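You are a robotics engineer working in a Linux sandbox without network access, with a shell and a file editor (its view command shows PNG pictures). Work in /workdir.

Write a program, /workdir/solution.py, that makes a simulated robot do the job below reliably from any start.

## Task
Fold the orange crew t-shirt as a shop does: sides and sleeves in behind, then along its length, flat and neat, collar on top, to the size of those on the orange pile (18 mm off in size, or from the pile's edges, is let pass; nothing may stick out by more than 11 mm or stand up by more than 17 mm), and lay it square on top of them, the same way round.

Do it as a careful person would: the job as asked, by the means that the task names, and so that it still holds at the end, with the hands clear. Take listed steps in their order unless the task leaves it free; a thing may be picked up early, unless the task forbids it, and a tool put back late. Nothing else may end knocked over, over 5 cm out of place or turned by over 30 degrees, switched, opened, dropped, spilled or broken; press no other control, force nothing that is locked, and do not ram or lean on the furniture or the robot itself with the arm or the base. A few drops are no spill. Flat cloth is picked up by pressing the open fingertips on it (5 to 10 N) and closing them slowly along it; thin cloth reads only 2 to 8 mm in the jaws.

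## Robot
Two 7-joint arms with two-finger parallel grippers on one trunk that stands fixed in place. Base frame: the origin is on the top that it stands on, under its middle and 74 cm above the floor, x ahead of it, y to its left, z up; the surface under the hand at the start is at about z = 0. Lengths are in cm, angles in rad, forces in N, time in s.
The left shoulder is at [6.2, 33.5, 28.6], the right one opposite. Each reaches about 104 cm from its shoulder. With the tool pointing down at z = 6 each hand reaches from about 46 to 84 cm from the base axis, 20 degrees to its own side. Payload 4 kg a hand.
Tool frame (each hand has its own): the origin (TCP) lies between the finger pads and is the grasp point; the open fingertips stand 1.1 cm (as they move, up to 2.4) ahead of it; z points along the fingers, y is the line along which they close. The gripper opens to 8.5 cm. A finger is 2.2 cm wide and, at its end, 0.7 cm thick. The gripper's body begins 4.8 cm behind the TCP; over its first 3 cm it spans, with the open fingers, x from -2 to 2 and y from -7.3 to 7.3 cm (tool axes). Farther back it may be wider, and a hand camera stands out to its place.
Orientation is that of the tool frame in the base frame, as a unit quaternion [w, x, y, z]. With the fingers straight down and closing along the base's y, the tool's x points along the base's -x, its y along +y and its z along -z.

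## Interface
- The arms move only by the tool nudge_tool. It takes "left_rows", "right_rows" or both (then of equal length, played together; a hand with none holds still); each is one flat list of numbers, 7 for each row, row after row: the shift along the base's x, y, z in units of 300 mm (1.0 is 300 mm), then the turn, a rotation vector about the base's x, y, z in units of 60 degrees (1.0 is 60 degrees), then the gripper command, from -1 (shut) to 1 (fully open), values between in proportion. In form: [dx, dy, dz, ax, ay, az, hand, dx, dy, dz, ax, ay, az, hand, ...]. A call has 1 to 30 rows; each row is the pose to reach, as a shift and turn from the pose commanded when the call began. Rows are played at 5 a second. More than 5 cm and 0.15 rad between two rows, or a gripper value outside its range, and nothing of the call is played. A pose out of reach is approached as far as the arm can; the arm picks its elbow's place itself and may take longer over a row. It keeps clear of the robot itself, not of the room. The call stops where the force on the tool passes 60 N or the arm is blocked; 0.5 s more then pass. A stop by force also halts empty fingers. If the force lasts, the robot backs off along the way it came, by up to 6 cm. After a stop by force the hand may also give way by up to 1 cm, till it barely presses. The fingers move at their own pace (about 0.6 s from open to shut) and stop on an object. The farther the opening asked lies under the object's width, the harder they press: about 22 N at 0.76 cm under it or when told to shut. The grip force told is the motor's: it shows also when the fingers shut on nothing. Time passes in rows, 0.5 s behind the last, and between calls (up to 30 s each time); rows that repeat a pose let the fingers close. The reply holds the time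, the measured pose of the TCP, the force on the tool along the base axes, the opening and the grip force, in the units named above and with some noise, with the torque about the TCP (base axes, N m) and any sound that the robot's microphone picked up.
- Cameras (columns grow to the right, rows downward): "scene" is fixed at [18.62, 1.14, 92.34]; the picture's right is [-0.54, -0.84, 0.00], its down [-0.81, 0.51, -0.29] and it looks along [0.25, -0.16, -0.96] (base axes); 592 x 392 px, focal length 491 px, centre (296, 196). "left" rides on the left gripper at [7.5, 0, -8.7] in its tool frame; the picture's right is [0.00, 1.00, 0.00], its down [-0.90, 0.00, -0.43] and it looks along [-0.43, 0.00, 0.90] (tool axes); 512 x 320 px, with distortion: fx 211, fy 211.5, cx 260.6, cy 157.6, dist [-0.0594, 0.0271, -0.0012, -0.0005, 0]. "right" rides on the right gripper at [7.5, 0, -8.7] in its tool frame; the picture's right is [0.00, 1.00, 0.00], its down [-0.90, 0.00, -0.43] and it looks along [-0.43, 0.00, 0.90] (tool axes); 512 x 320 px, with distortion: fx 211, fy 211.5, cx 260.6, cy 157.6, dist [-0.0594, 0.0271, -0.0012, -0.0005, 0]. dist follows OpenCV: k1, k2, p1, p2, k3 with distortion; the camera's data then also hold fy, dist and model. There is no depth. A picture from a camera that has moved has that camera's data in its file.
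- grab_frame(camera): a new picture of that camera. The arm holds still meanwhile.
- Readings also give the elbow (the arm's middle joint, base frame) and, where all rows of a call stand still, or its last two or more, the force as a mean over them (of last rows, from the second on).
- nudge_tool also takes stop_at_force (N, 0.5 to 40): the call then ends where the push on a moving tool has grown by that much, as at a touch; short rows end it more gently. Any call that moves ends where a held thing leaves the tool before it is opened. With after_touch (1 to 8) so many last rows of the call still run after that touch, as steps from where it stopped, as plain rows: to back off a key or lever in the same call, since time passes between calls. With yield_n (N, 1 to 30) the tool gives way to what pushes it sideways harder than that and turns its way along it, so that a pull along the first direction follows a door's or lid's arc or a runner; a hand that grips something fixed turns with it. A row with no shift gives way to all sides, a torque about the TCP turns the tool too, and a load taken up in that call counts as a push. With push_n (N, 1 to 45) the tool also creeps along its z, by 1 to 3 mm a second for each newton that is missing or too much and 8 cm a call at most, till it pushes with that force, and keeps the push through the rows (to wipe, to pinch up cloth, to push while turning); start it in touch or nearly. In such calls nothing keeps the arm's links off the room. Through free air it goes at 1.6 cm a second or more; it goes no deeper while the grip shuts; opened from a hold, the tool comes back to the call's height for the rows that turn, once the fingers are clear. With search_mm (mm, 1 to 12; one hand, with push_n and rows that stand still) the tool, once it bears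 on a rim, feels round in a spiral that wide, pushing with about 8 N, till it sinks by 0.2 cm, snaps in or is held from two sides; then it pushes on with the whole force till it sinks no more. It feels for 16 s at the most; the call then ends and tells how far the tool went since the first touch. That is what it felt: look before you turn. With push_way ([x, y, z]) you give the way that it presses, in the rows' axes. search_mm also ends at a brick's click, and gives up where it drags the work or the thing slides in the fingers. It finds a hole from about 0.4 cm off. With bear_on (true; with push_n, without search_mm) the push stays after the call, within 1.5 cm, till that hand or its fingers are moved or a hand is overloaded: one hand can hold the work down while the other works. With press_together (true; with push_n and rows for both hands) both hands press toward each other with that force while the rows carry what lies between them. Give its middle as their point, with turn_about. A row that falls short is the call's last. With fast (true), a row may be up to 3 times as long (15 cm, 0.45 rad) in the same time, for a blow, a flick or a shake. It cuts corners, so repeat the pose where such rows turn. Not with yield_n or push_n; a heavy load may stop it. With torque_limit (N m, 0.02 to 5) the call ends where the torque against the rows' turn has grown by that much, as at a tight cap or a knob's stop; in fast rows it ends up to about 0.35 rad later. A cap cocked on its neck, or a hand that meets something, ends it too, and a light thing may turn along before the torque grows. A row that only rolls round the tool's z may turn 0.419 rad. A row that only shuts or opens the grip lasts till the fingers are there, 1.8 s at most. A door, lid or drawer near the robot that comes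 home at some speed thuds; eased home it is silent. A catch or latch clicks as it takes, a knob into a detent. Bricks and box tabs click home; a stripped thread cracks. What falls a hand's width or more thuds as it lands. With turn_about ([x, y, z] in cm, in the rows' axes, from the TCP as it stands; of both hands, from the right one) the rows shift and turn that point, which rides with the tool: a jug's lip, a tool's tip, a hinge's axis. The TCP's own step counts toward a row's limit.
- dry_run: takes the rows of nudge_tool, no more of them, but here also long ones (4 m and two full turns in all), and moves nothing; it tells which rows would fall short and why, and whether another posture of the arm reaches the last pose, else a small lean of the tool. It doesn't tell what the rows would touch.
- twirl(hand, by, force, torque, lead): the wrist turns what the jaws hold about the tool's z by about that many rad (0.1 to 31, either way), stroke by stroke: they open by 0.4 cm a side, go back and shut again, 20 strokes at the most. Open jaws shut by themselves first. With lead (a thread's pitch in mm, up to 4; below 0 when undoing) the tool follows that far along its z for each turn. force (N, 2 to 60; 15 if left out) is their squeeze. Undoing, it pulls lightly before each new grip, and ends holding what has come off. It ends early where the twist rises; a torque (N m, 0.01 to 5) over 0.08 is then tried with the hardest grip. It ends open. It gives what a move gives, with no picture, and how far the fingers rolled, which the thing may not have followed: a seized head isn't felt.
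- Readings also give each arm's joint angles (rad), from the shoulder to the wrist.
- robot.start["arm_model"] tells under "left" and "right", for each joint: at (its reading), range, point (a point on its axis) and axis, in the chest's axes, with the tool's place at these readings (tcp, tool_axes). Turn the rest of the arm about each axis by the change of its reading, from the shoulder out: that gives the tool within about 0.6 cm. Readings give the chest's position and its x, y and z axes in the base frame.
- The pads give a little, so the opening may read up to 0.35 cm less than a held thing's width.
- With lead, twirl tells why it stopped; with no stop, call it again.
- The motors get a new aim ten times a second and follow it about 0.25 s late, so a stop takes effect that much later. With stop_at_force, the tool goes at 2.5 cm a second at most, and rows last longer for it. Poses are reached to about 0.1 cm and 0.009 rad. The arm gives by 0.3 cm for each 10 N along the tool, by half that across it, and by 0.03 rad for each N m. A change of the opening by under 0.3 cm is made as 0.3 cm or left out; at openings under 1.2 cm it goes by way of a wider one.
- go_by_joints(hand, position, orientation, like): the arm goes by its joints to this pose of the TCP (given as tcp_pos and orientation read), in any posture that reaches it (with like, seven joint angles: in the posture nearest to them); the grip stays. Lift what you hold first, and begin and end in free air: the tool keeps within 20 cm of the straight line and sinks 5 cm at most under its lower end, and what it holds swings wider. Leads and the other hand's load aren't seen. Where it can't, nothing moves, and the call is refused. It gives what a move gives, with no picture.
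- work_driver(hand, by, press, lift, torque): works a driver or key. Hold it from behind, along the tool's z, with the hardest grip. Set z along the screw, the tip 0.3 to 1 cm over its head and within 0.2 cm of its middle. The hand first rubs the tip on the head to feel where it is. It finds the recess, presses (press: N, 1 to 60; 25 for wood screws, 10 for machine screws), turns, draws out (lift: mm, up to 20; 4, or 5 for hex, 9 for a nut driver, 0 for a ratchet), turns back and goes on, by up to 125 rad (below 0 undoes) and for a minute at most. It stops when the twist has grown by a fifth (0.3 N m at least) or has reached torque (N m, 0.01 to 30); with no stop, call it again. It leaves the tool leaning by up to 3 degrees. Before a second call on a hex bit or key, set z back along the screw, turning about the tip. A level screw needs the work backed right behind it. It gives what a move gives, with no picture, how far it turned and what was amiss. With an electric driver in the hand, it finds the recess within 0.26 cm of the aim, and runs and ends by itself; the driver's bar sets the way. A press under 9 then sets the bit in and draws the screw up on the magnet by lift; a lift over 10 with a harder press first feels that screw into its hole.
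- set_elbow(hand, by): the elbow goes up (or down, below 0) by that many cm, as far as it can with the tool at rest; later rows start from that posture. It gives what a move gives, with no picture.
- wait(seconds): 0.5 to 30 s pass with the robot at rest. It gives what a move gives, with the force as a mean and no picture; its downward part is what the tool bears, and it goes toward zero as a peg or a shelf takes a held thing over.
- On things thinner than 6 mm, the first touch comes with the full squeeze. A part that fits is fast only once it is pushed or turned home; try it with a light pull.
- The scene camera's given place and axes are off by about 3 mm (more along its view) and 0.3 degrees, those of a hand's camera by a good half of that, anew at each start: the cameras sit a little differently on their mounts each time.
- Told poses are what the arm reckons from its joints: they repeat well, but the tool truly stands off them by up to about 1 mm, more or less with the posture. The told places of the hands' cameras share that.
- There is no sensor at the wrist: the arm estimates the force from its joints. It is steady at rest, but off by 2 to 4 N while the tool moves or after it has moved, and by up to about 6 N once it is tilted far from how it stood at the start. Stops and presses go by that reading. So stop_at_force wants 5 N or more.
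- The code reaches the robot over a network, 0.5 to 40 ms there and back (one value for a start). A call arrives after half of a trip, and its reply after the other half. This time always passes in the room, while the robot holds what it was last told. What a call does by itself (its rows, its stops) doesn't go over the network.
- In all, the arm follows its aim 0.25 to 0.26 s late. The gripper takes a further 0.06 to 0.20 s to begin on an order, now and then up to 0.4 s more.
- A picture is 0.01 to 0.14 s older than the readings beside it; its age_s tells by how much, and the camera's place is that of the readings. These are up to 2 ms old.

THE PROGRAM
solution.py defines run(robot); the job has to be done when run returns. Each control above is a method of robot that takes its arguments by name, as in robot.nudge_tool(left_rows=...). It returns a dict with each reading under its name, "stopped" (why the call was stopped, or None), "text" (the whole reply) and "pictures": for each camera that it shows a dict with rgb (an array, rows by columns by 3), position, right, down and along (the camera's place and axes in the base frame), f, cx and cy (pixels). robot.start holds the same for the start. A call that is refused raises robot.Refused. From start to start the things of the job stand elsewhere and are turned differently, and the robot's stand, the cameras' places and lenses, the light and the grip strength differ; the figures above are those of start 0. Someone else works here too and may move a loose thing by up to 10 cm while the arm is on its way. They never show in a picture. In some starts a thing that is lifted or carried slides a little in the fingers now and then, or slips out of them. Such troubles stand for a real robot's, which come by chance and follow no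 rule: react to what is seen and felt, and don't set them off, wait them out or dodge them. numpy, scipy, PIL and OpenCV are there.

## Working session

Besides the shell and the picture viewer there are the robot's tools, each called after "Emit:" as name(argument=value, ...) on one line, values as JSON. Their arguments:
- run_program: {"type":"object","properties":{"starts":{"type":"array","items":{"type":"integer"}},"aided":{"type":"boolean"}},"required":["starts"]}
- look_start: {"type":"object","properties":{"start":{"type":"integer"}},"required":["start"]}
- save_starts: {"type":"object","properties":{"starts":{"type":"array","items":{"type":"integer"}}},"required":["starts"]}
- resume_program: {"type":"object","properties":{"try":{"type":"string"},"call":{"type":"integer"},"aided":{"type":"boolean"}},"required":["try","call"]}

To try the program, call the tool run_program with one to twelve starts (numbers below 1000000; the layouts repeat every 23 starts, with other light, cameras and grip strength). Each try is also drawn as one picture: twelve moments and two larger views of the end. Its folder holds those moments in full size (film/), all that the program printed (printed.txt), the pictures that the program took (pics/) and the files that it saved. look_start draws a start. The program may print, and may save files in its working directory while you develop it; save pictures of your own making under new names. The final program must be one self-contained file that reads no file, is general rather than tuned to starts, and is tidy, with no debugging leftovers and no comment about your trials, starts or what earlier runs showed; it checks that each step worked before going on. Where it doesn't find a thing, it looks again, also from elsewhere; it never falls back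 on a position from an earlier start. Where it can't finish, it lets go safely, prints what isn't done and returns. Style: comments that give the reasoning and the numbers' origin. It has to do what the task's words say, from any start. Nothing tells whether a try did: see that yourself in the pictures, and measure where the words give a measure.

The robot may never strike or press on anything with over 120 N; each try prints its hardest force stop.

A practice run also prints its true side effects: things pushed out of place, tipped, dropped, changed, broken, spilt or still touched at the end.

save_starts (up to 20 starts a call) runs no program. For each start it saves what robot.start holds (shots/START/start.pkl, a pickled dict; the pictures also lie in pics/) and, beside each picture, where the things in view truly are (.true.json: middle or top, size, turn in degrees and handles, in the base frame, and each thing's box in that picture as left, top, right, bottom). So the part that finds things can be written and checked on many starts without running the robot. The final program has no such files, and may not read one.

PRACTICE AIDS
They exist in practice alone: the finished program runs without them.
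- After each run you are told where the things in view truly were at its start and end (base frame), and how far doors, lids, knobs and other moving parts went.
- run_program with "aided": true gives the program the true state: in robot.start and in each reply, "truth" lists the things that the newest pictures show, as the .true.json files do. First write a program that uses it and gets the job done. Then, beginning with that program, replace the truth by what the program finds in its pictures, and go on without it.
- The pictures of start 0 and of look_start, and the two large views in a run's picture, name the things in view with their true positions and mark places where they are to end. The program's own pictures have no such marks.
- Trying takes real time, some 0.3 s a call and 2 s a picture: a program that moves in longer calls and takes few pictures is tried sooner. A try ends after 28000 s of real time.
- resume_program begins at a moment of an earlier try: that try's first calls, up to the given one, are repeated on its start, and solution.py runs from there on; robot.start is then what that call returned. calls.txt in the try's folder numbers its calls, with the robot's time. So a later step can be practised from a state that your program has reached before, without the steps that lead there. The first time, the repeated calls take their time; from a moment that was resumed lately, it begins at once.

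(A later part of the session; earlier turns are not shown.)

```bash
cd /workdir; cat src/c_see.py src/d_bench.py src/e_shirt.py
```

```text
# -------------------------------------------------------------------- seeing

CELL = 0.25                         # cm for each cell of a top view

# The log of red over green does not change with shade. Over the bare top's, the
# cloth's is higher by 0.43 and the floor's by up to 0.18; the print's is lower.
CLOTH_RED = 0.43

# Where a hand's own open fingers show in its camera (pixels), with a margin.
OWN_FINGERS = np.array([(0, 262), (45, 243), (118, 228), (160, 182), (196, 182), (198, 228),
                        (180, 290), (342, 290), (324, 228), (326, 182), (362, 182), (404, 228),
                        (477, 243), (512, 256), (512, 320), (0, 320)])


class Picture:
    """A camera's picture, with the parts that show the robot masked out."""

    def __init__(self, data, camera, spheres):
        self.data, self.camera, self.rgb = data, camera, data["rgb"]
        self.eye = np.array(data["position"], float)
        logs = np.log(cv2.GaussianBlur(self.rgb.astype(np.float32), (0, 0), 0.7) + 4)
        self.redness = logs[..., 0] - logs[..., 1]
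        self.yellowness = logs[..., 1] - logs[..., 2]
        self.clear = np.ones(self.redness.shape, np.uint8)
        if camera in HANDS:
            cv2.fillPoly(self.clear, [OWN_FINGERS], 0)
        ball = unit([v for v in itertools.product((-1, 0, 1), repeat=3) if any(v)])
        for hand, centres in spheres.items():
            count = len(ARM_RADII) if hand == camera else len(RADII)
            for i in range(count):
                pair = [i, max(i - 1, 0)] if i < len(ARM_RADII) else [i]
                self.clear[self.covered(np.concatenate([centres[k] + ball * (RADII[k] + 1.2) for k in pair]))] = 0

    def covered(self, points):
        """The pixels that the hull of some points covers."""
        u, v = self.project(points)
        pixels, mask = np.c_[u, v][u > -9000], np.zeros(self.clear.shape, np.uint8)
        if len(pixels) > 2:
            cv2.fillConvexPoly(mask, cv2.convexHull(np.round(pixels).astype(np.int32)), 1)
        return mask > 0

    def project(self, points):
        """Pixel columns and rows of points; far outside for those not in front."""
        c = self.data
        d = np.asarray(points, float) - self.eye
        depth = d @ np.array(c["along"])
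        x, y = (d @ np.array(c[axis]) / np.maximum(depth, 1e-3) for axis in ("right", "down"))
        r2 = x * x + y * y
        bad = (depth < 1.0) | (r2 > 4.0)
        k1, k2, p1, p2, k3 = c.get("dist", [0.0] * 5)
        r2 = np.minimum(r2, 4.0)
        k = 1 + r2 * (k1 + r2 * (k2 + r2 * k3))
        u = c["f"] * (x * k + 2 * p1 * x * y + p2 * (r2 + 2 * x * x)) + c["cx"]
        v = c.get("fy", c["f"]) * (y * k + p1 * (r2 + 2 * y * y) + 2 * p2 * x * y) + c["cy"]
        return np.where(bad, -1e4, u).astype(np.float32), np.where(bad, -1e4, v).astype(np.float32)

    def sample(self, points, *layers):
        """Whether a 2-D array of points is seen, and the layers' values there."""
        u, v = self.project(points)
        rows, columns = self.clear.shape
        seen = (u > 1) & (u < columns - 2) & (v > 1) & (v < rows - 2)
        seen &= cv2.remap(self.clear, u, v, cv2.INTER_NEAREST) > 0
        return (seen, *(cv2.remap(layer, u, v, cv2.INTER_LINEAR) for layer in layers))

    def coarseness(self, points):
        """How many cm of a level plane go on one pixel at these points."""
        d = points - self.eye
        return np.abs(d @ np.array(self.data["along"])) ** 1.5 / np.sqrt(np.abs(d[..., 2])) / self.data["f"]


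class Grid:
    """Cells on a level plane: rows go along x, columns along y."""

    def __init__(self, low, high, cell=CELL):
        self.low, self.cell = np.array(low, float), cell
        self.xy = np.stack(np.meshgrid(*(np.arange(a, b, cell) for a, b in zip(low, high)),
                                       indexing="ij"), -1)
        self.shape = self.xy.shape[:2]

    def points(self, z):
        return np.concatenate([self.xy, np.full((*self.shape, 1), z)], -1)

    def read(self, layer, xy, order=1):
        index = (np.asarray(xy) - self.low) / self.cell
        return ndimage.map_coordinates(layer, np.moveaxis(index.reshape(-1, 2), -1, 0), np.float32,
                                       order=order, mode="nearest").reshape(index.shape[:-1])

    def depth(self, mask):
        """Signed distance to a mask's rim in cm, positive inside."""
        inside, outside = (cv2.distanceTransform(m.astype(np.uint8), cv2.DIST_L2, 5) for m in (mask, ~mask))
        return np.clip(np.where(mask, inside - 0.5, 0.5 - outside) * self.cell, -200, 200)

    def disc(self, radius):
        n = 2 * int(round(radius / self.cell)) + 1
        return cv2.getStructuringElement(cv2.MORPH_ELLIPSE, (n, n))

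    def morph(self, mask, operation, radius):
        return cv2.morphologyEx(mask.astype(np.uint8), operation, self.disc(radius)) > 0

    def piece(self, mask, xy):
        """The connected part of a mask that lies nearest to a point."""
        labels = ndimage.label(mask)[0]
        return labels == labels.flat[np.where(mask, norm(self.xy - xy), np.inf).argmin()]

    def outline(self, mask):
        contours = cv2.findContours(mask.astype(np.uint8), cv2.RETR_EXTERNAL, cv2.CHAIN_APPROX_NONE)[0]
        return np.concatenate(contours)[:, 0, ::-1] * self.cell + self.low


class TopView:
    """Pictures laid together on a level plane: which cells are known, which show
    cloth, and how much print. `ignore` gives the corners of a thing to leave out."""

    def __init__(self, pictures, bench, centre, half, z, ignore=None, cell=CELL):
        self.pictures, self.z = pictures, z
        self.grid = grid = Grid(centre - half, centre + half, cell)
        points = grid.points(z)
        reds, coarse = [], []
        for pic in pictures:
            seen, red = pic.sample(points, pic.redness)
            if ignore is not None:
                seen &= pic.sample(points, pic.covered(ignore).astype(np.float32))[1] < 0.5
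            reds.append(red - bench.wood_colour(pic)[0])
            # A slanting view is as bad as a coarse one: it shifts whatever stands up.
            slant = norm(points[..., :2] - pic.eye[:2]) / (pic.eye[2] - z)
            unsure = 0.0 if pic.camera in HANDS else 0.15       # the scene camera is the worse mounted
            coarse.append(np.where(seen, pic.coarseness(points) + 0.25 * slant + unsure, np.inf))
        reds, coarse = np.array(reds), np.array(coarse)
        best = coarse.min(0)
        self.known = np.isfinite(best)
        # Cloth is where all good views show it; that drops the sides of raised folds.
        self.red = np.where(self.known, np.where(coarse <= 1.25 * best, reds, np.inf).min(0), 0.0)
        self.on_top = bench.depth(grid.xy) > 0
        self.orange = grid.morph(self.red > CLOTH_RED * np.where(self.on_top, 0.5, 0.7), cv2.MORPH_OPEN, 0.5)
        # The print makes holes and notches in the orange, none over 2.5 cm wide.
        self.cloth = ndimage.binary_fill_holes(grid.morph(self.orange, cv2.MORPH_CLOSE, 1.3)) & self.known
        sharpest = np.take_along_axis(reds, coarse.argmin(0)[None], 0)[0]
        inner = grid.morph(self.cloth, cv2.MORPH_ERODE, 1.0)
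        self.print = np.clip((0.7 - sharpest / CLOTH_RED) / 0.5, 0, 1) * inner


def view_ways(arm, target, height, long_way=None):
    """Ways (as in Rig.trial) for the hand's camera to have the target in the middle
    of the picture's clear upper part (15 degrees over its axis), from as nearly
    straight above as may be and with `long_way` across the picture."""
    out = arm.outward(target)
    ups = heading(bearing(out) + np.array([0, 30, -30, 60, -60]))
    if long_way is not None:
        ups = heading(bearing(long_way) + np.array([90, -90, 70, -70, 110, -110]))
    ways = []
    for up, back, aside in itertools.product(ups, (0, 8, -8, 16, -16, 26, 38), (0, 10, -10, 20, -20)):
        eye = at(target - out * back + left_of(out) * aside, height)
        sight = unit(at(target) - eye)
        right = unit(np.cross(sight, at(up)))
        z = spin(right, CAMERA_PITCH - 15) @ sight
        r = np.column_stack([np.cross(right, z), right, z])
        skew = 0 if long_way is None else abs(up @ long_way)
        ways.append(((back ** 2 + aside ** 2) / 800 + 0.5 * skew, [(eye - r @ CAMERA_PLACE, r)], None))
    return ways


# ----------------------------------------------------------------- the bench

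class Slab(Frame):
    """A folded shirt: its middle, the direction from its collar to its fold, its
    length and width, and the height of its top."""

    def __init__(self, centre, along, size, top):
        super().__init__(centre, along, left_of(along))
        self.centre, self.along, self.size, self.top = self.origin, self.first, np.array(size), top

    def distance(self, xy):
        """How far points lie outside the rectangle; negative inside."""
        d = np.abs(self.local(xy)) - self.size / 2
        return norm(np.maximum(d, 0)) + np.minimum(d.max(-1), 0)

    def corners(self, margin=0.0):
        return self.world(np.array([(1, 1), (1, -1), (-1, -1), (-1, 1)]) * (self.size / 2 + margin))

    def box(self, margin):
        return np.array([at(xy, z) for xy in self.corners(margin) for z in (0.0, self.top)])


class Bench:
    """What is known of the top that the robot stands on: its front edge, the walls
    round it, what stands on it, and the pile."""

    def __init__(self, rig):
        self.rig, self.pile = rig, None
        self.grid = Grid((-50, -100), (120, 130), 1.0)
        self.bare = np.zeros(self.grid.shape, bool)
        self.seen = np.zeros(self.grid.shape, bool)
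        self.steps = []
        self.columns = np.array([arm.shoulder[:2] for arm in rig.arms.values()])
        self.start_spheres = np.concatenate([rig.spheres(h)[0] for h in HANDS])
        self.colours = {}

    def depth(self, xy):
        """Distance in from the front edge."""
        return self.offset - xy @ self.normal

    def wood_colour(self, pic):
        """The bare top's redness and yellowness in a picture; where too little of it
        shows, those last seen by that camera."""
        seen, red, yellow = pic.sample(self.grid.points(0), pic.redness, pic.yellowness)
        seen &= (self.depth(self.grid.xy) > 2) & (self.depth(self.grid.xy) < 65)
        if pic.camera in self.colours:
            known = self.colours[pic.camera]
            seen &= (np.abs(red - known[0]) < 0.15) & (yellow > known[1] - 0.15)
        if seen.sum() > 150:
            self.colours[pic.camera] = np.median(red[seen]), np.median(yellow[seen])
        return self.colours.get(pic.camera, (0.22, 0.34))      # the usual figures for this wood

    def find_edge(self, pictures):
        """The front edge is the longest straight line with the redder floor beyond it."""
        grid = Grid((-20, -90), (110, 110), 0.5)
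        for pic in pictures:
            seen, red = pic.sample(grid.points(0), pic.redness)
            plain = ndimage.binary_erosion(seen & (np.abs(red - np.median(red[seen])) < 0.3), iterations=4)
            slope = np.stack([ndimage.gaussian_filter(red, 1.5, order=o) for o in ((1, 0), (0, 1))], -1) / grid.cell
            steep = plain & (norm(slope) > 0.02)
            self.steps.append(np.c_[grid.xy[steep], slope[steep]])
        steps = np.concatenate(self.steps)
        xy, slope, lines = steps[:, :2], steps[:, 2:], []
        for normal in heading(np.arange(-85, 85, 0.5)):
            votes = np.clip(slope @ normal, -0.08, 0.08) * (np.abs(unit(slope) @ normal) > 0.9)
            bins = np.arange(0, 90, 0.25) + (self.columns @ normal).max()
            tally = ndimage.gaussian_filter1d(np.histogram(xy @ normal, bins, weights=votes)[0], 2)
            lines.append((tally.max(), bins[tally.argmax()] + 0.125, normal))
        _, self.offset, self.normal = max(lines, key=lambda line: line[0])
        self.along = left_of(self.normal)

    def learn(self, pictures):
        """Add pictures to the map of the top."""
        grid = self.grid
        on_top = self.depth(grid.xy) > 0
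        for pic in pictures:
            seen, red, yellow = pic.sample(grid.points(0), pic.redness, pic.yellowness)
            red, yellow = (layer - wood for layer, wood in zip((red, yellow), self.wood_colour(pic)))
            # Walls and things are greyer or bluer than wood; cloth lies on wood.
            cloth = ndimage.binary_fill_holes(grid.morph(seen & (red > 0.1), cv2.MORPH_CLOSE, 2))
            bare = seen & on_top & (((np.abs(red) < 0.1) & (yellow > -0.09)) | cloth)
            self.bare |= grid.morph(bare, cv2.MORPH_OPEN, 2)
            self.seen |= seen & on_top
        # A wall is taken to stand just behind the farthest bare top seen that way, or
        # behind the arms as they stood at first, and 13 cm or more from a shoulder.
        self.rig.walls = []
        taken = grid.morph(self.seen & ~grid.morph(self.bare, cv2.MORPH_CLOSE, 2), cv2.MORPH_OPEN, 2)
        for normal in (-self.normal, self.along, -self.along):
            offset = max(np.sort(grid.xy[self.bare] @ normal)[-40] - 1, (self.columns @ normal).max() + 13,
                         (self.start_spheres[:, :2] @ normal + np.tile(RADII, 2)).max() + 2)
            self.rig.walls.append((normal, offset))
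            taken |= grid.xy @ normal > offset
        for foot in (*self.columns, (0.0, 0.0)):
            taken |= norm(grid.xy - foot) < 6.0
        self.clearance = grid.depth(~taken)

    def clear(self, xy):
        """Distance from whatever stands on the top, the pile apart."""
        return self.grid.read(self.clearance, xy)

    def room(self, xy):
        """Distance from anything that is not bare top."""
        room = np.minimum(self.depth(xy), self.clear(xy))
        return room if self.pile is None else np.minimum(room, self.pile.distance(xy))

    def cramp(self, xy):
        """A price for cloth that lies on points (the last axis but one). Lying partly
        on the pile or hanging over the edge is less bad than meeting a column; with
        a quarter over the edge it may slide to the floor."""
        over = np.clip(-self.depth(xy) / 3, 0, 1).mean(-1)
        return (short(self.clear(xy), 1.0).max(-1) / 5 + 3 * (self.clear(xy) < 0).mean(-1)
                + over + (over / 0.22) ** 4 + 3 * np.clip(1 - self.pile.distance(xy) / 2, 0, 1).mean(-1))


# A shirt of the pile as it shows from above, in its own axes: its size, and the
# print's bar and emblem as (from, to, half width).
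SLAB_SIZE = np.array([23.6, 21.0])
SLAB_PRINT = ((7.0, 9.3, 6.0, 1.0), (-1.2, 6.1, 3.7, 0.45))


def print_pattern(uv):
    """How much print a folded shirt shows at points of its own."""
    return sum(share * np.clip(np.minimum(np.minimum(uv[..., 0] - a, b - uv[..., 0]),
                                          half - np.abs(uv[..., 1])) + 0.5, 0, 1)
               for a, b, half, share in SLAB_PRINT)


def find_slab(view, near=None, within=np.inf):
    """The place in a view that looks most like a folded shirt, and how much so
    (1 at best): cloth within the rectangle, none round it, the print in its place."""
    grid, step = view.grid, int(round(1.0 / view.grid.cell))
    cloth, printed = (cv2.blur(layer.astype(np.float32), (step, step))[::step, ::step]
                      for layer in (view.known * (2.0 * view.cloth - 1), view.print))
    xy = grid.xy[::step, ::step]
    kernel = Grid((-20, -20), (21, 21), 1.0).xy
    allowed = np.ones(cloth.shape, bool) if near is None else norm(xy - near) < within
    best = (-np.inf, None)
    for along in heading(np.arange(0, 360, 6)):
        slab = Slab((0, 0), along, SLAB_SIZE, view.z)
        d, pattern = slab.distance(kernel), print_pattern(slab.local(kernel))
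        inside, ring = d < -0.5, (d > 0.5) & (d < 3)
        shape = 0.3 * inside / inside.sum() - 0.2 * ring / ring.sum()
        pattern = (pattern - pattern[inside].mean()) * inside
        score = sum(cv2.filter2D(layer, -1, weights.astype(np.float32), borderType=cv2.BORDER_CONSTANT)
                    for layer, weights in ((cloth, shape), (printed, 0.5 * pattern / (pattern ** 2).sum())))
        k = np.unravel_index(np.where(allowed, score, -np.inf).argmax(), score.shape)
        if score[k] > best[0]:
            best = (score[k], Slab(xy[k], along, SLAB_SIZE, view.z))
    return best[1], best[0]


def fit_slab(view, slab):
    """Fit the rectangle to the cloth's outline: its sides give the direction, and
    the outer tenth of the outline on each side gives that side's place."""
    body = view.grid.morph(view.orange | (slab.distance(view.grid.xy) < -2.5), cv2.MORPH_OPEN, 0.5)
    rim = view.grid.outline(view.grid.piece(body, slab.centre))
    rim = rim[(np.abs(slab.distance(rim)) < 3.5) & (view.grid.read(view.grid.depth(view.known), rim) > 1)]
    for _ in range(3):
        uv = slab.local(rim)
        slopes, bounds = [], np.zeros((2, 2))
        for axis, sign in itertools.product((0, 1), (-1, 1)):
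            side = uv[(sign * uv[:, axis] > slab.size[axis] / 2 - 3.5)
                      & (np.abs(uv[:, 1 - axis]) < slab.size[1 - axis] / 2 - 3)]
            if len(side) < 6 / view.grid.cell:
                bounds[axis, (sign + 1) // 2] = np.nan
                continue
            bounds[axis, (sign + 1) // 2] = sign * (np.percentile(sign * side[:, axis], 90) + view.grid.cell / 2)
            if (axis, sign) != (0, -1):             # the collar's end is not straight
                slopes.append(np.polyfit(side[:, 1 - axis], side[:, axis], 1)[0] * (1 if axis else -1))
        for axis in (0, 1):                         # a hidden side is taken from its opposite
            low, high = bounds[axis]
            if np.isnan(low) or np.isnan(high):
                middle = np.nan_to_num(np.fmax(low + slab.size[axis] / 2, high - slab.size[axis] / 2))
                bounds[axis] = middle + slab.size[axis] * np.array([-0.5, 0.5])
        along = turned(slab.along, np.degrees(np.mean(slopes)) if slopes else 0.0)
        slab = Slab(slab.world(bounds.mean(1)), along, bounds[:, 1] - bounds[:, 0], slab.top)
    return slab


def print_height(pictures, slab):
    """The height at which two pictures from different places agree on the print."""
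    uv = Grid((-3, -8), (11, 8)).xy
    heights, agreement = np.arange(1.0, 12.0, 0.2), []
    for z in heights:
        points = np.concatenate([slab.world(uv), np.full((*uv.shape[:2], 1), z)], -1)
        (seen_a, a), (seen_b, b) = (pic.sample(points, pic.redness) for pic in pictures)
        both = seen_a & seen_b
        agreement.append(np.corrcoef(a[both], b[both])[0, 1] if both.mean() > 0.5 else -1)
    return heights[np.argmax(agreement)], max(agreement)


# ----------------------------------------------------------------- the shirt

# The shirt as measured lying flat: u runs from the hem to the collar, v across.
HEM, TIP, NECK = np.array([0.0, 17.7]), np.array([38.4, 26.5]), np.array([47.7, 5.6])
HALF_OUTLINE = np.array([HEM, (31.0, 17.25), (30.8, 21.1), TIP, (43.3, 14.5), NECK, (46.8, 2.5)])
OUTLINE = np.concatenate([HALF_OUTLINE, HALF_OUTLINE[::-1] * [1, -1]])
MIRROR = np.array([1.0, -1.0])
DIAGONAL = norm(TIP - HEM * MIRROR)
LENGTH = NECK[0]
PRINT_MIDDLE = np.array([31.8, 0.0])        # the print's centre of area; it covers 60 cm2
HALF_WIDTH = 10.2               # with both sides folded in: just inside the pile's width
STRIP = np.array([(0, 1), (LENGTH, 1), (LENGTH, -1), (0, -1)]) * [1, HALF_WIDTH]


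def along_rim(polygon, step=1.0):
    """Points at even steps round a polygon."""
    closed = np.concatenate([polygon, polygon[:1]])
    way = np.r_[0, np.cumsum(norm(np.diff(closed, axis=0)))]
    return np.column_stack([np.interp(np.arange(0, way[-1], step), way, c) for c in closed.T])


def inside(polygon, points):
    """Signed distance of points to a polygon's rim, positive inside."""
    contour = polygon.astype(np.float32)
    return np.array([cv2.pointPolygonTest(contour, (float(x), float(y)), True)
                     for x, y in points.reshape(-1, 2)]).reshape(points.shape[:-1])


def spread_over(polygon, step=6.0):
    """Points evenly over a polygon, with its corners."""
    points = Grid(polygon.min(0) + 1, polygon.max(0), step).xy.reshape(-1, 2)
    return np.concatenate([points[inside(polygon, points) > 0], polygon])


def shirt_in(frames, first, second):
    """The shirt's own frame, where it trails behind two held points of its +v side."""
    t = unit(first - second)
    own = Frame((first + second) / 2, t, -left_of(t))
    return Frame(frames.world(own.local(np.zeros(2))), *(frames.way(np.array([own.first[k], own.second[k]])) for k in (0, 1)))


class Cloth:
    """The shirt in a view: its cells, and those points of its outline that are a
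    true edge on the bare top, each with the way that points out of the cloth."""

    def __init__(self, view, bench):
        self.view, grid = view, view.grid
        cloth = view.cloth & (bench.depth(grid.xy) > -4)
        by_pile = bench.pile.distance(grid.xy)
        # Cloth on both sides of the pile may be one piece that lies across it.
        labels, count = ndimage.label(cloth | (~view.known & (by_pile < 5)))
        areas = np.bincount(labels[cloth], minlength=count + 1) * grid.cell ** 2
        self.area = areas.max()
        if self.area < 100:             # even a tight heap covers twice that
            raise Trouble("the shirt is not in sight")
        self.mask = cloth & (labels == areas.argmax())
        self.mask &= grid.morph(grid.morph(self.mask, cv2.MORPH_OPEN, 1.0), cv2.MORPH_DILATE, 4.0)
        self.centre = grid.xy[self.mask].mean(0)
        self.depth = grid.depth(self.mask)
        self.sure = view.known & (bench.depth(grid.xy) > 0.5)
        self.sure[[0, -1]] = self.sure[:, [0, -1]] = False
        rim = grid.outline(self.mask)
        true_edge = grid.read(grid.depth(self.sure), rim) > 0.7
        cut_off = ~true_edge & (bench.depth(rim) > 2) & (bench.pile.distance(rim) > 5)
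        self.unseen = cut_off.sum() * grid.cell
        self.rim = rim[true_edge]
        # Within 5 cm of an edge point: where the cloth's weight lies, and its share,
        # which is a half on a straight edge and less at a corner.
        disc = grid.disc(5.0).astype(np.float32)
        share, *middle = (grid.read(cv2.filter2D((self.mask * layer).astype(np.float32), -1, disc / disc.sum()), self.rim)
                          for layer in (1.0, grid.xy[..., 0], grid.xy[..., 1]))
        self.share = share
        self.out = unit(self.rim - np.column_stack(middle) / share[:, None])
        self.print_area = (view.print * self.mask).sum() * grid.cell ** 2
        self.print_middle = np.average(grid.xy[self.mask], 0, view.print[self.mask] + 1e-9)

    def gaps(self, xy):
        """How far points lie inside the cloth's edge; zero where that can't be seen."""
        grid = self.view.grid
        return grid.read(self.depth, xy) * grid.read(self.sure.astype(np.float32), xy)

    def fit(self, frame=None, near=None):
        """The frame in which the flat shirt's outline best fits the cloth; from a given
        frame on, and then above all round the shirt's point `near`."""
        rim = along_rim(OUTLINE)
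        weights = np.ones(len(rim)) if near is None else np.exp(-(norm(rim - near) / 16) ** 2) + 0.03
        printed = np.clip((self.print_area - 30) / 20, 0, 1)
        middle = np.array([24.0, 0.0])

        def placed(x, y, degrees):
            first = heading(degrees)
            return Frame(np.stack([x, y], -1) - first * middle[0], first, left_of(first) * (frame.handedness() if frame else 1))

        if frame:
            start = [*frame.world(middle), bearing(frame.first)]
        else:
            steps = np.arange(-12, 13, 2.0)
            tried = np.stack(np.meshgrid(steps + self.centre[0], steps + self.centre[1], np.arange(0, 360, 6.0)), -1).reshape(-1, 3)
            frames = placed(*tried.T)
            xy = frames.world(rim[::3])
            # Cloth may be folded in over the outline, but there is none outside it.
            depth = self.view.grid.read(self.depth, xy)
            cost = np.minimum(np.abs(depth), np.where(depth > 0, 8.0, 3.0)).mean(1)
            start = tried[(cost + 0.1 * printed * norm(frames.world(PRINT_MIDDLE) - self.print_middle)).argmin()]

        def misfit(pose):
            shirt = placed(*pose)
            off = (shirt.world(PRINT_MIDDLE) - self.print_middle) * printed * (1 if near is None else np.exp(-(norm(near - PRINT_MIDDLE) / 25) ** 2))
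            return np.r_[weights * self.gaps(shirt.world(rim)), np.tile(off, 6)]

        return placed(*optimize.least_squares(misfit, start, loss="cauchy", f_scale=0.6, diff_step=None, x_scale=[1, 1, 2],
                                              jac=lambda pose: np.column_stack([(misfit(pose + d) - misfit(pose - d)) / 0.4 for d in 0.2 * np.eye(3)])).x)

    def misfit(self, frame, near, radius):
        """The mean gap between the cloth's edge and the outline round a point of it."""
        rim = along_rim(OUTLINE)
        return np.abs(self.gaps(frame.world(rim[norm(rim - near) < radius]))).mean()

    def sides(self, frame, places):
        """Where the cloth begins and ends along the frame's second axis, at places on its first."""
        u, v = frame.local(self.view.grid.xy[self.mask]).T
        rows = [v[np.abs(u - place) < 0.5] for place in places]
        return np.array([(row.min(), row.max()) if len(row) else (0.0, 0.0) for row in rows])

    def strip(self):
        """The frame of a shirt with its sides folded in, its length and its sides."""
        _, size, degrees = cv2.minAreaRect(self.view.grid.outline(self.mask).astype(np.float32))
        first = heading(degrees + 90 * (size[1] > size[0]))
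        first *= np.sign((self.print_middle - self.centre) @ first) or 1
        frame = Frame(self.centre, first, left_of(first))
        for _ in range(2):
            hem, neck = np.percentile(frame.local(self.view.grid.xy[self.mask])[:, 0], [0.3, 99.9])
            places = hem + np.arange(2.0, 39.0)
            slope, offset = np.polyfit(places - hem, self.sides(frame, places).mean(1), 1)
            first = unit(frame.way((1, slope)))
            frame = Frame(frame.world((hem, offset)), first, left_of(first))
        return frame, neck - hem, self.sides(frame, np.arange(2.0, 43.0))
```

```bash
cd /workdir; cat src/f_hands.py
```

```text
# ------------------------------------------------------------ handling cloth

HOVER = 9.0                     # fingertips over the cloth before a pinch


class Hold:
    """A pinch at a point of the cloth's edge, `out` pointing off the cloth.

    Without `across`, one fingertip is set down `bite` inside the edge and stays
    there, while the other sweeps the edge up against it. With it, both are set
    down `bite` inside and close along that direction, raising a small ridge.
    `swings` are turns of the closing line that do as well, `splays` leans that keep
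    two hands apart, `support` the height of what the cloth lies on."""

    def __init__(self, point, out, bite=3.0, opening=5.0, across=None, swings=(0,), splays=((0, 0),), support=0.0):
        self.point, self.out, self.across = np.array(point), unit(out), across
        self.bite, self.opening, self.swings, self.splays, self.support = bite, opening, swings, np.array(splays, float), support

    def closing(self, swing):
        return turned(self.out if self.across is None else self.across, swing)

    def spots(self, swing):
        """The middle between the fingertips when they touch down, and when shut."""
        if self.across is not None:
            return (self.point - self.out * self.bite,) * 2
        shut = self.point - self.closing(swing) * (self.bite - 0.2)
        return shut + self.closing(swing) * (self.opening / 2 - 0.2), shut

    def fingers(self, swing):
        """Where the two fingertips touch down."""
        return self.spots(swing)[0] + np.outer((1, -1), self.closing(swing)) * (self.opening / 2 + 0.4)

    def placed(self, frame):
        """This hold, given in a frame, as it is on the top."""
        return Hold(frame.world(self.point), frame.way(self.out), self.bite, self.opening,
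                    None if self.across is None else frame.way(self.across),
                    [swing * frame.handedness() for swing in self.swings], frame.way(self.splays), self.support)


def turn_price(degrees):
    """For turning the line between two hands that hold the shirt."""
    return (degrees / 100) ** 4


def drawn_out(hang):
    """The stops (as in Lay) that draw a shirt out flat which hangs down by `hang`."""
    return lambda draw: [(draw, hang + 4, 0), (0.36 * draw, 0.45 * hang + 2, 15), (0 * draw, 3.3, 30)]


class Lay:
    """A kind of lay, and its price at every place on the bench.

    In a lay the shirt is lifted by one hold, or two that are `span` apart when taut,
    until it hangs free; then it is drawn down onto the top so that it trails out flat
    behind the hands. It ends in a frame: the origin between the hands, the first axis
    toward the first hold, the second along the cloth.

    stops(draw) gives the hands' way as (place on the second axis, height, degrees by
    which the fingers trail); `draws` are (place where it begins, price). judge(frames)
    prices how the shirt would lie. The hands may end `overhang` beyond the top's edge."""
    TURNS = np.arange(0, 360, 10)

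    def __init__(self, rig, bench, span, stops, draws, judge, overhang=-2.0):
        self.span, self.stops = span, stops
        self.offsets = np.array([span / 2, -span / 2] if span else [0.0])
        xy = bench.grid.xy[::2, ::2].reshape(-1, 2)
        reach = np.sort([rig.reach(h, xy) for h in HANDS], 0)[len(self.offsets) - 1]
        xy = xy[(xy[:, 0] > 0) & (reach < 2) & (bench.depth(xy) > -overhang) & (bench.clear(xy) > 0)]
        place, turn, side = (v.ravel() for v in np.meshgrid(range(len(xy)), self.TURNS, (1, -1) if span else (1,)))
        frames = Frame(xy[place], heading(turn), left_of(heading(turn)) * side[:, None])
        low = frames.world(np.c_[self.offsets, 0 * self.offsets])
        frames = frames[((np.minimum(bench.clear(low), bench.pile.distance(low)) > 3) & (bench.depth(low) > -overhang)).all(1)]
        self.own = judge(frames)
        best = np.argsort(self.own)[:15000]
        self.frames, self.own = frames[best], self.own[best]
        self.draws = {hands: [self.priced(rig, bench, hands, *draw) for draw in draws]
                      for hands in itertools.permutations(HANDS, len(self.offsets))}
        least = np.full((2, len(self.TURNS)), 9.0)
        np.minimum.at(least, self.index(self.frames), np.min([price for draws in self.draws.values() for price, _ in draws], 0))
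        self.least = (least[:, None] + turn_price(wrap(self.TURNS[:, None] - self.TURNS))).min(2) - least.min()

    def index(self, frames):
        return (frames.handedness() < 0).astype(int), np.round(bearing(frames.first) / 10).astype(int) % len(self.TURNS)

    def onward(self, frames):
        """What this kind of lay costs more than at best, for holds that lie along the
        first axis of the frames and are to end in a frame of the same handedness."""
        return self.least[self.index(frames)]

    def priced(self, rig, bench, hands, draw, extra):
        """The price in each frame, and the length of its draw: shorter where the
        cloth can be drawn in over the top's edge."""
        frames, span = self.frames, self.span
        low = frames.world(np.c_[self.offsets, 0 * self.offsets])
        to_edge = np.maximum(bench.depth(low).max(1) + 5, 5) / np.maximum(frames.second @ bench.normal, 0.01)
        draw = np.minimum(np.maximum(to_edge, 0.45 * draw), draw)
        stops = self.stops(draw)
        places = [low + (frames.second * b[:, None])[:, None] for b, _, _ in stops]
        price = self.own + extra
        for k, h in enumerate(hands):
            price += rig.reach(h, low[:, k], -frames.second if span else None, 3.0, -30.0 if span else 0.0)
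            price += np.mean([rig.reach(h, xy[:, k], None, z - 3, limit=min(1.5 * z, 72))
                              for xy, (_, z, _) in zip(places, stops[:-1])], 0)
        if span:
            price += sum(rig.tangle({h: xy[:, k] for k, h in enumerate(hands)}) for xy in (low, places[0]))
        else:           # hung by one point the shirt has a heavy end, which must not hang over the edge
            price += short(bench.depth(places[0][:, 0]), 4.0) / 5
        # The columns must be clear of the strip that the cloth is drawn over; the mast's
        # foot, the pile and the like had better be.
        for column in bench.columns:
            a, b = frames.local(column).T
            off = np.maximum(np.abs(a) - max(span / 2, 4), np.maximum(b - np.maximum(draw, 0), np.minimum(draw, 0) - b))
            price += short(off, 11.0) / 3
        first = places[0][:, :1] + (places[0][:, -1:] - places[0][:, :1]) * np.linspace(0, 1, 8)[:, None]
        swept = np.concatenate([first - (frames.second * np.sign(draw)[:, None] * b)[:, None] for b in (0, 6, 12)], 1)
        return price + short(bench.clear(swept), 1.0).max(1) / 20 + (bench.pile.distance(swept) < 0).mean(1), draw


class Hands:
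    """Looking at cloth, pinching it, and laying it down."""

    def __init__(self, robot):
        self.rig = Rig(robot)
        self.bench = Bench(self.rig)

    # Looking

    def pictures_of(self, centre, long_way, height=58.0, apart=12.0):
        """Pictures of a place from both hands, side by side over it; from one, where
        there is no room for both."""
        rig = self.rig
        left = long_way * np.sign(long_way[1] + 1e-6) * apart
        plan = rig.rehearse({h: view_ways(rig.arms[h], centre + side * left, height, long_way)
                             for h, side in zip(HANDS, (1, -1))}, breadth=90)
        if plan is None:
            return [self.picture_of(centre, height, long_way)]
        rig.begin(plan)
        pictures = [rig.picture(h) for h in HANDS]
        self.bench.learn(pictures)
        return pictures

    def picture_of(self, centre, height, long_way=None, offset=None):
        """One hand's picture of a place, from straight above it or `offset` aside."""
        rig = self.rig

        def ways(i):
            found = view_ways(rig.arms[HANDS[i]], centre, height, long_way)
            if offset is not None:
                found = [(norm((p + r @ CAMERA_PLACE)[:2] - centre - offset) / 15, [(p, r)], None)
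                         for _, [(p, r)], _ in found]
            return {HANDS[i]: found}

        i, plan = rig.choose([0.2 * rig.reach(h, centre) for h in HANDS], ways)
        rig.begin(plan)
        picture = rig.picture(HANDS[i])
        self.bench.learn([picture])
        return picture

    # Pinching

    def pinch_ways(self, hand, hold):
        """The ways (as in Rig.trial) in which a hand can take a hold. The tool leans
        only about its closing line, so that both fingertips touch."""
        arm, ways = self.rig.arms[hand], []
        for swing, splay, flip in itertools.product(hold.swings, hold.splays, (1, -1)):
            closing, (spot, _) = hold.closing(swing), hold.spots(swing)
            if hold.support == 0 and self.bench.room(hold.fingers(swing)).min() < 0.7:
                continue
            side = left_of(closing)
            lean = arm.easy_lean(at(spot, hold.support + 2), side * (splay @ side), side, 36 - norm(splay) / 2)
            r = tool_down(closing * flip, lean)
            p = tips_at(at(spot, hold.support), r, hold.opening)
            ways.append(((abs(swing) + norm(lean)) / 150, [(p + UP * HOVER, r), (p, r)], (swing, flip, tuple(splay))))
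        return ways

    def carry_pose(self, hand, p, closing, wish=(0.0, 0.0), way=None, limit=60):
        """The tool at p, leaning as little off `wish` as the arm's reach allows."""
        arm = self.rig.arms[hand]
        lean = arm.easy_lean(p, np.array(wish)) if way is None else arm.easy_lean(
            p, arm.easy_lean(p, np.array(wish), way, limit), None, 24)
        return p, tool_down(closing, lean)

    def carry_ways(self, hand, hold, stops, way=None, pinches=None):
        """The ways to take a hold and carry it through stops: (place, turn, lean)."""
        return [(price, poses + [self.carry_pose(hand, p, turned(hold.closing(swing) * flip, turn),
                                                 turned(splay, turn) + lean, way) for p, turn, lean in stops],
                 (swing, flip, splay)) for price, poses, (swing, flip, splay) in pinches or self.pinch_ways(hand, hold)]

    def check_edge(self, hand, hold):
        """See from close above that the edge is still where it was, and aim at it anew."""
        picture = self.rig.picture(hand)
        steps = np.arange(-4.5, 4.6, 0.15)
        xy = hold.point + steps[:, None, None] * hold.out + np.linspace(-0.6, 0.6, 5)[:, None] * left_of(hold.out)
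        seen, red = picture.sample(np.concatenate([xy, np.full((*xy.shape[:2], 1), 0.6)], -1), picture.redness)
        seen = seen.all(1)
        if seen[np.abs(steps) < 1.5].all():
            cloth = np.median(red, 1) - self.bench.wood_colour(picture)[0] > CLOTH_RED / 2
            edges = steps[:-1][cloth[:-1] & ~cloth[1:] & seen[:-1] & seen[1:]] + 0.075
            if len(edges) == 0 or np.abs(edges).min() > 3.0:
                raise Trouble("the cloth is no longer where it was seen")
            hold.point = hold.point + hold.out * edges[np.abs(edges).argmin()]

    def pinch(self, plan, holds, check=True):
        """Take the holds (one for each hand of the plan)."""
        rig = self.rig
        rig.begin(plan)
        for h, hold in holds.items():
            if check:
                self.check_edge(h, hold)
        down = {h: tips_at(at(hold.spots(plan.notes[h][0])[0], hold.support), rig.aim[h][1], hold.opening)
                for h, hold in holds.items()}
        rig.move({h: (down[h] + UP * 4, None, holds[h].opening) for h in holds} | {"rows": 3},
                 {h: (down[h] + UP * 1.2,) for h in holds}, {h: (down[h] + UP * 0.15,) for h in holds} | {"rows": 2})
        # The arm gives by 0.4 cm for 10 N: where it stands now is the cloth's level, and
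        # 0.25 cm under that presses with 6 N. The tips grow longer as they close.
        rig.move({h: (tips_at(at(hold.spots(plan.notes[h][0])[1], hold.support + rig.pose(h)[0][2] - down[h][2] - 0.3),
                              rig.aim[h][1], 0.0), None, 0.0) for h, hold in holds.items()} | {"rows": 5})
        self.check_grip(holds)

    def check_grip(self, hands):
        if any(self.rig.opening(h) < 0.12 for h in hands):      # cloth reads 0.2 cm or more
            raise Trouble("the fingers hold no cloth")

    def stretch(self, most, step):
        """Draw the hands apart until the cloth between them is taut: beyond that
        its pull grows by 2 N for each cm."""
        rig, slack = self.rig, np.inf
        way = unit(rig.aim["left"][0] - rig.aim["right"][0])
        while norm(rig.aim["left"][0] - rig.aim["right"][0]) < most:
            rig.move({h: (rig.aim[h][0] + way * side * step / 2,) for h, side in zip(HANDS, (1, -1))})
            pull = (rig.force("right") - rig.force("left")) @ way / 2
            slack = min(slack, pull, 1.0)
            if pull > max(slack, -1.0) + 2.5:
                break
        self.check_grip(HANDS)
        return norm(rig.aim["left"][0] - rig.aim["right"][0])

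    def let_go(self, legs):
        """Open a little while drawing off along the first leg, which leaves the cloth
        lying flat; open fully on the way up."""
        rig = self.rig
        first, *rest = legs
        rig.withdraw({h: (rig.aim[h][0] + (p - rig.aim[h][0]) * 0.25, None, 4.0) for h, (p, r) in first.items()} | {"rows": 3},
                     first, *({h: (*pose, OPEN) for h, pose in leg.items()} for leg in rest))

    # Choosing places

    def home(self):
        """The roomiest place that both hands reach."""
        xy = self.bench.grid.xy[60:110, 60:140].reshape(-1, 2)
        price = short(self.bench.room(xy), 25) / 10 + sum(self.rig.reach(h, xy) for h in HANDS)
        return xy[(price + np.abs(xy[:, 1]) / 50).argmin()]

    def pinch_price(self, frames, *holds):
        """A rough price for taking holds (one or two) that are given in frames."""
        rig, prices, spots = self.rig, [], [frames.world(hold.spots(0)[1]) for hold in holds]
        for hands in itertools.permutations(HANDS, len(holds)):
            price = rig.tangle(dict(zip(hands, spots))) if len(holds) == 2 else 0.0
            for h, hold, spot in zip(hands, holds, spots):
                price = price + np.min([rig.reach(h, spot, frames.way(left_of(hold.closing(swing)))) + abs(swing) / 150
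                                        for swing in hold.swings], 0)
            prices.append(price)
        # Cloth seldom lies just as planned, so 3 cm of room are asked round the fingers.
        return np.min(prices, 0) + sum((short(self.bench.room(frames.world(hold.fingers(0))).min(-1), 3.0) / 2.5) ** 2
                                       for hold in holds)

    # Laying

    def plan_lay(self, holds, kind, extra=0.0, later=None):
        """The hands, the frame and the plan for a lay; `extra` is added to the prices of
        its frames, and later(frame) to the best of them."""
        rig, frames, span, count = self.rig, kind.frames, kind.span, len(kind.own)
        start = np.array([hold.point for hold in holds])
        middle = start.mean(0)
        turn = wrap(bearing(frames.first) - bearing(start[0] - start[-1])) if span else np.zeros(count)
        options, totals, traits = [], [], []
        for hands, draws in kind.draws.items():
            pinches = {h: self.pinch_ways(h, hold) for h, hold in zip(hands, holds)}
            pinches = {h: list({way[2]: way for _, way, _, _ in rig.trial(h, ways)}.values()) for h, ways in pinches.items()}
            plan = rig.rehearse(pinches)
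            for price, draw in draws if plan else ():
                # On the way there the cloth hangs under the hands, and must pass the columns.
                there = frames.origin + frames.second * draw[:, None]
                for f in (0.25, 0.5, 0.75):
                    line = heading(bearing(start[0] - start[-1]) + f * turn)[:, None] * np.linspace(-0.5, 0.5, 5)[:, None] * span
                    passing = (middle + (there - middle) * f)[:, None] + line
                    price = price + short(norm(passing[:, :, None] - self.bench.columns).min((1, 2)), 12.0) / 8
                options.append((hands, pinches, draw))
                totals.append(price + extra + plan.cost / 2 + turn_price(turn))
                traits.append(np.c_[frames.origin / 7, frames.first * 3, frames.second, np.full(count, HANDS.index(hands[0]))])
        if not options:
            raise Trouble("the arms do not reach the holds")

        def build(index):
            (hands, pinches, draw), i = options[index // count], index % count
            frame, built = frames[i], {}
            (b, z, _), *rest = kind.stops(draw[i])
            # The fingers trail at the end, so that what they hold lies down forward.
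            rest += [(-4, rest[-1][1] + 1.5, rest[-1][2]), (-4, 14, rest[-1][2] / 2)]
            for h, hold, a in zip(hands, holds, kind.offsets):
                # Until it is stretched the cloth is given 4 cm of slack, or what it had.
                near = np.sign(a) * min(abs(a) - 2, norm(hold.point - middle) - hold.bite / 2)
                between = (middle + frame.world((0, b))) / 2 + turned(unit(hold.point - middle), turn[i] / 2) * abs(near)
                stops = [(at(hold.spots(0)[1], 10), 0, 0), (at(between, 0.7 * z), turn[i] / 2, 0), (at(frame.world((near, b)), z), turn[i], 0)]
                stops += [(at(frame.world((a, there)), height), turn[i], frame.second * trail) for there, height, trail in rest]
                if not span:        # a single hand turns along with its arm
                    out = rig.arms[h].outward
                    stops = [(p, wrap(bearing(out(p)) - bearing(out(hold.point))), 0) for p, _, _ in stops]
                built[h] = self.carry_ways(h, hold, stops, frame.second if span else None, pinches[h])
            return built

        index, plan = rig.choose(np.concatenate(totals), build, np.concatenate(traits),
                                 later and (lambda index: later(frames[index % count])))
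        frame = frames[index % count]
        self.note("lay", options[index // count][0], frame.origin, round(bearing(frame.first)), round(bearing(-frame.second)), options[index // count][2][index % count], round(plan.cost, 2), np.concatenate(totals)[index], kind.own[index % count], plan)
        return options[index // count][0], frame, plan

    def lay(self, holds, kind, planned=None):
        """Lift the shirt by the holds and lay it. Returns the frame that it ends in."""
        rig = self.rig
        hands, frame, plan = planned or self.plan_lay(holds, kind)
        self.pinch(plan, dict(zip(hands, holds)))
        rig.move(plan.leg(2), plan.leg(3), plan.leg(4))
        self.check_grip(hands)
        wider = at(frame.first) * (self.stretch(kind.span + 5, 1.0) - 1.2 - kind.span) / 2 if kind.span else 0.0
        legs = [{h: (plan.poses[h][k][0] + wider * sign, plan.poses[h][k][1]) for h, sign in zip(hands, (1, -1))}
                for k in range(5, len(plan.poses[hands[0]]))]
        rig.move(*legs[:-2])
        self.check_grip(hands)
        self.let_go(legs[-2:])
        return frame

    def plan_carry(self, holds, paths):
        """The hands and the plan for carrying holds through their stops."""
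        orders = list(itertools.permutations(HANDS, len(holds)))
        i, plan = self.rig.choose([0.0, 0.0], lambda i: {
            h: self.carry_ways(h, hold, stops) for h, hold, stops in zip(orders[i], holds, paths)})
        return orders[i], plan

    # Sliding

    def slide(self, now, spots, outline, judge, later=None, stay=np.inf):
        """Press the open fingertips on spots of a folded shirt and slide it over the
        top, to where judge(frames) and later(frame) are least; not if that comes dearer
        than `stay`. Spots and outline are given in its frame. Returns the new frame."""
        rig, bench = self.rig, self.bench
        shift = Grid((-42, -42), (43, 43), 2.0).xy.reshape(-1, 2)
        place, turn = (v.ravel() for v in np.meshgrid(range(len(shift)), np.arange(-60, 61, 5 * len(spots))))
        shift, pivot = shift[place], np.mean(spots, 0)

        def moved(f, i=slice(None)):
            first = heading(bearing(now.first) + turn[i] * f)
            axes = Frame(0 * first, first, left_of(first) * now.handedness())
            return Frame(now.world(pivot) + shift[i] * f - axes.way(pivot), axes.first, axes.second)

        price = judge(moved(1.0)) + norm(shift) / 150 + turn_price(1.3 * turn)
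        best = np.argsort(price)[:8000]
        shift, turn, price = shift[best], turn[best], price[best]
        worst = min(bench.room(now.world(outline)).min(), 1.0)
        for f in (0.25, 0.5, 0.75, 1.0):
            price += short(bench.room(moved(f).world(outline)).min(1), worst) / 2
        orders, totals = list(itertools.permutations(HANDS, len(spots))), []
        for hands in orders:
            totals.append(price.copy())
            for f in (0.0, 1.0):
                places = {h: moved(f).world(spot) for h, spot in zip(hands, spots)}
                totals[-1] += sum(rig.reach(h, xy, limit=24.0) for h, xy in places.items()) / 2
                totals[-1] += rig.tangle(places) if len(spots) == 2 else 0.0

        def build(index):
            built = {}
            for h, spot in zip(orders[index // len(best)], spots):
                built[h] = []
                for way in [(0, 1), (0, -1)] + [(1, 0), (-1, 0)] * (len(spots) == 1):
                    poses = []
                    for f in (0.0, 0.5, 1.0):
                        frame = moved(f, index % len(best))
                        p, closing = at(frame.world(spot)), frame.way(way)
                        r = tool_down(closing, rig.arms[h].easy_lean(p + UP * 2, way=left_of(closing), limit=36))
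                        poses.append((tips_at(p, r, OPEN), r))
                    lifted = [(p + UP * HOVER, r) for p, r in poses]
                    built[h].append((0.0, lifted[:1] + poses + lifted[-1:], None))
            return built

        traits = np.concatenate([np.c_[shift / 7, turn / 15, np.full(len(turn), k)] for k in range(2)])
        index, plan = rig.choose(np.concatenate(totals), build, traits, later and (lambda i: later(moved(1.0, i % len(best)))))
        self.note("slide", orders[index // len(best)], shift[index % len(best)], turn[index % len(best)], plan.cost, stay, plan)
        if plan.cost >= stay:
            return now
        rig.begin(plan)
        heights = self.press(plan.leg(1), 3.0, 5.0)
        rig.withdraw(*({h: (p + UP * heights[h], r) for h, (p, r) in plan.leg(k).items()} | {"step": 1.3} for k in (2, 3)), plan.leg(4))
        return moved(1.0, index % len(best))

    def press(self, poses, clear, force):
        """Lower the fingertips from `clear` over poses until they press with a force.
        Returns how far over the poses they have stayed."""
        rig, heights, unloaded = self.rig, dict.fromkeys(poses, clear), None
        while True:
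            rig.withdraw({h: (p + UP * heights[h], r) for h, (p, r) in poses.items()})
            unloaded = unloaded or {h: rig.force(h)[2] for h in poses}
            going = [h for h in poses if rig.force(h)[2] - unloaded[h] < force and heights[h] > -0.2]
            if not going:
                return heights
            for h in going:
                heights[h] -= 0.6 if heights[h] > 1.6 else 0.25

    def make_safe(self):
        """After a step went wrong: put down on the top what is still held, open the
        hands and raise them."""
        rig = self.rig
        rig.aim = {h: rig.pose(h) for h in HANDS}
        for h in HANDS:
            if rig.grip[h] < OPEN and rig.opening(h) < 0.12:
                rig.play({h: (rig.aim[h][0] + UP * 2, None, OPEN), "rows": 3})
        holding = [h for h in HANDS if rig.opening(h) < 3.0]
        if holding:
            middle = np.mean([rig.aim[h][0] for h in holding], 0)
            if middle[2] > 12:
                shift = self.home() - middle[:2]
                for z in (middle[2], 9.0):
                    rig.play({h: self.carry_pose(h, at(rig.aim[h][0][:2] + shift, z), rig.aim[h][1][:2, 1]) for h in holding})
                    shift = np.zeros(2)
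        for h in HANDS:
            p = rig.aim[h][0]
            if rig.opening(h) < OPEN - 0.5:
                rig.play({h: (p + UP * 0.5, None, OPEN), "rows": 4})
            if p[2] < 15:
                rig.play({h: self.carry_pose(h, at(p, 16), rig.aim[h][1][:2, 1])})

    def note(self, *words):
        pass
```

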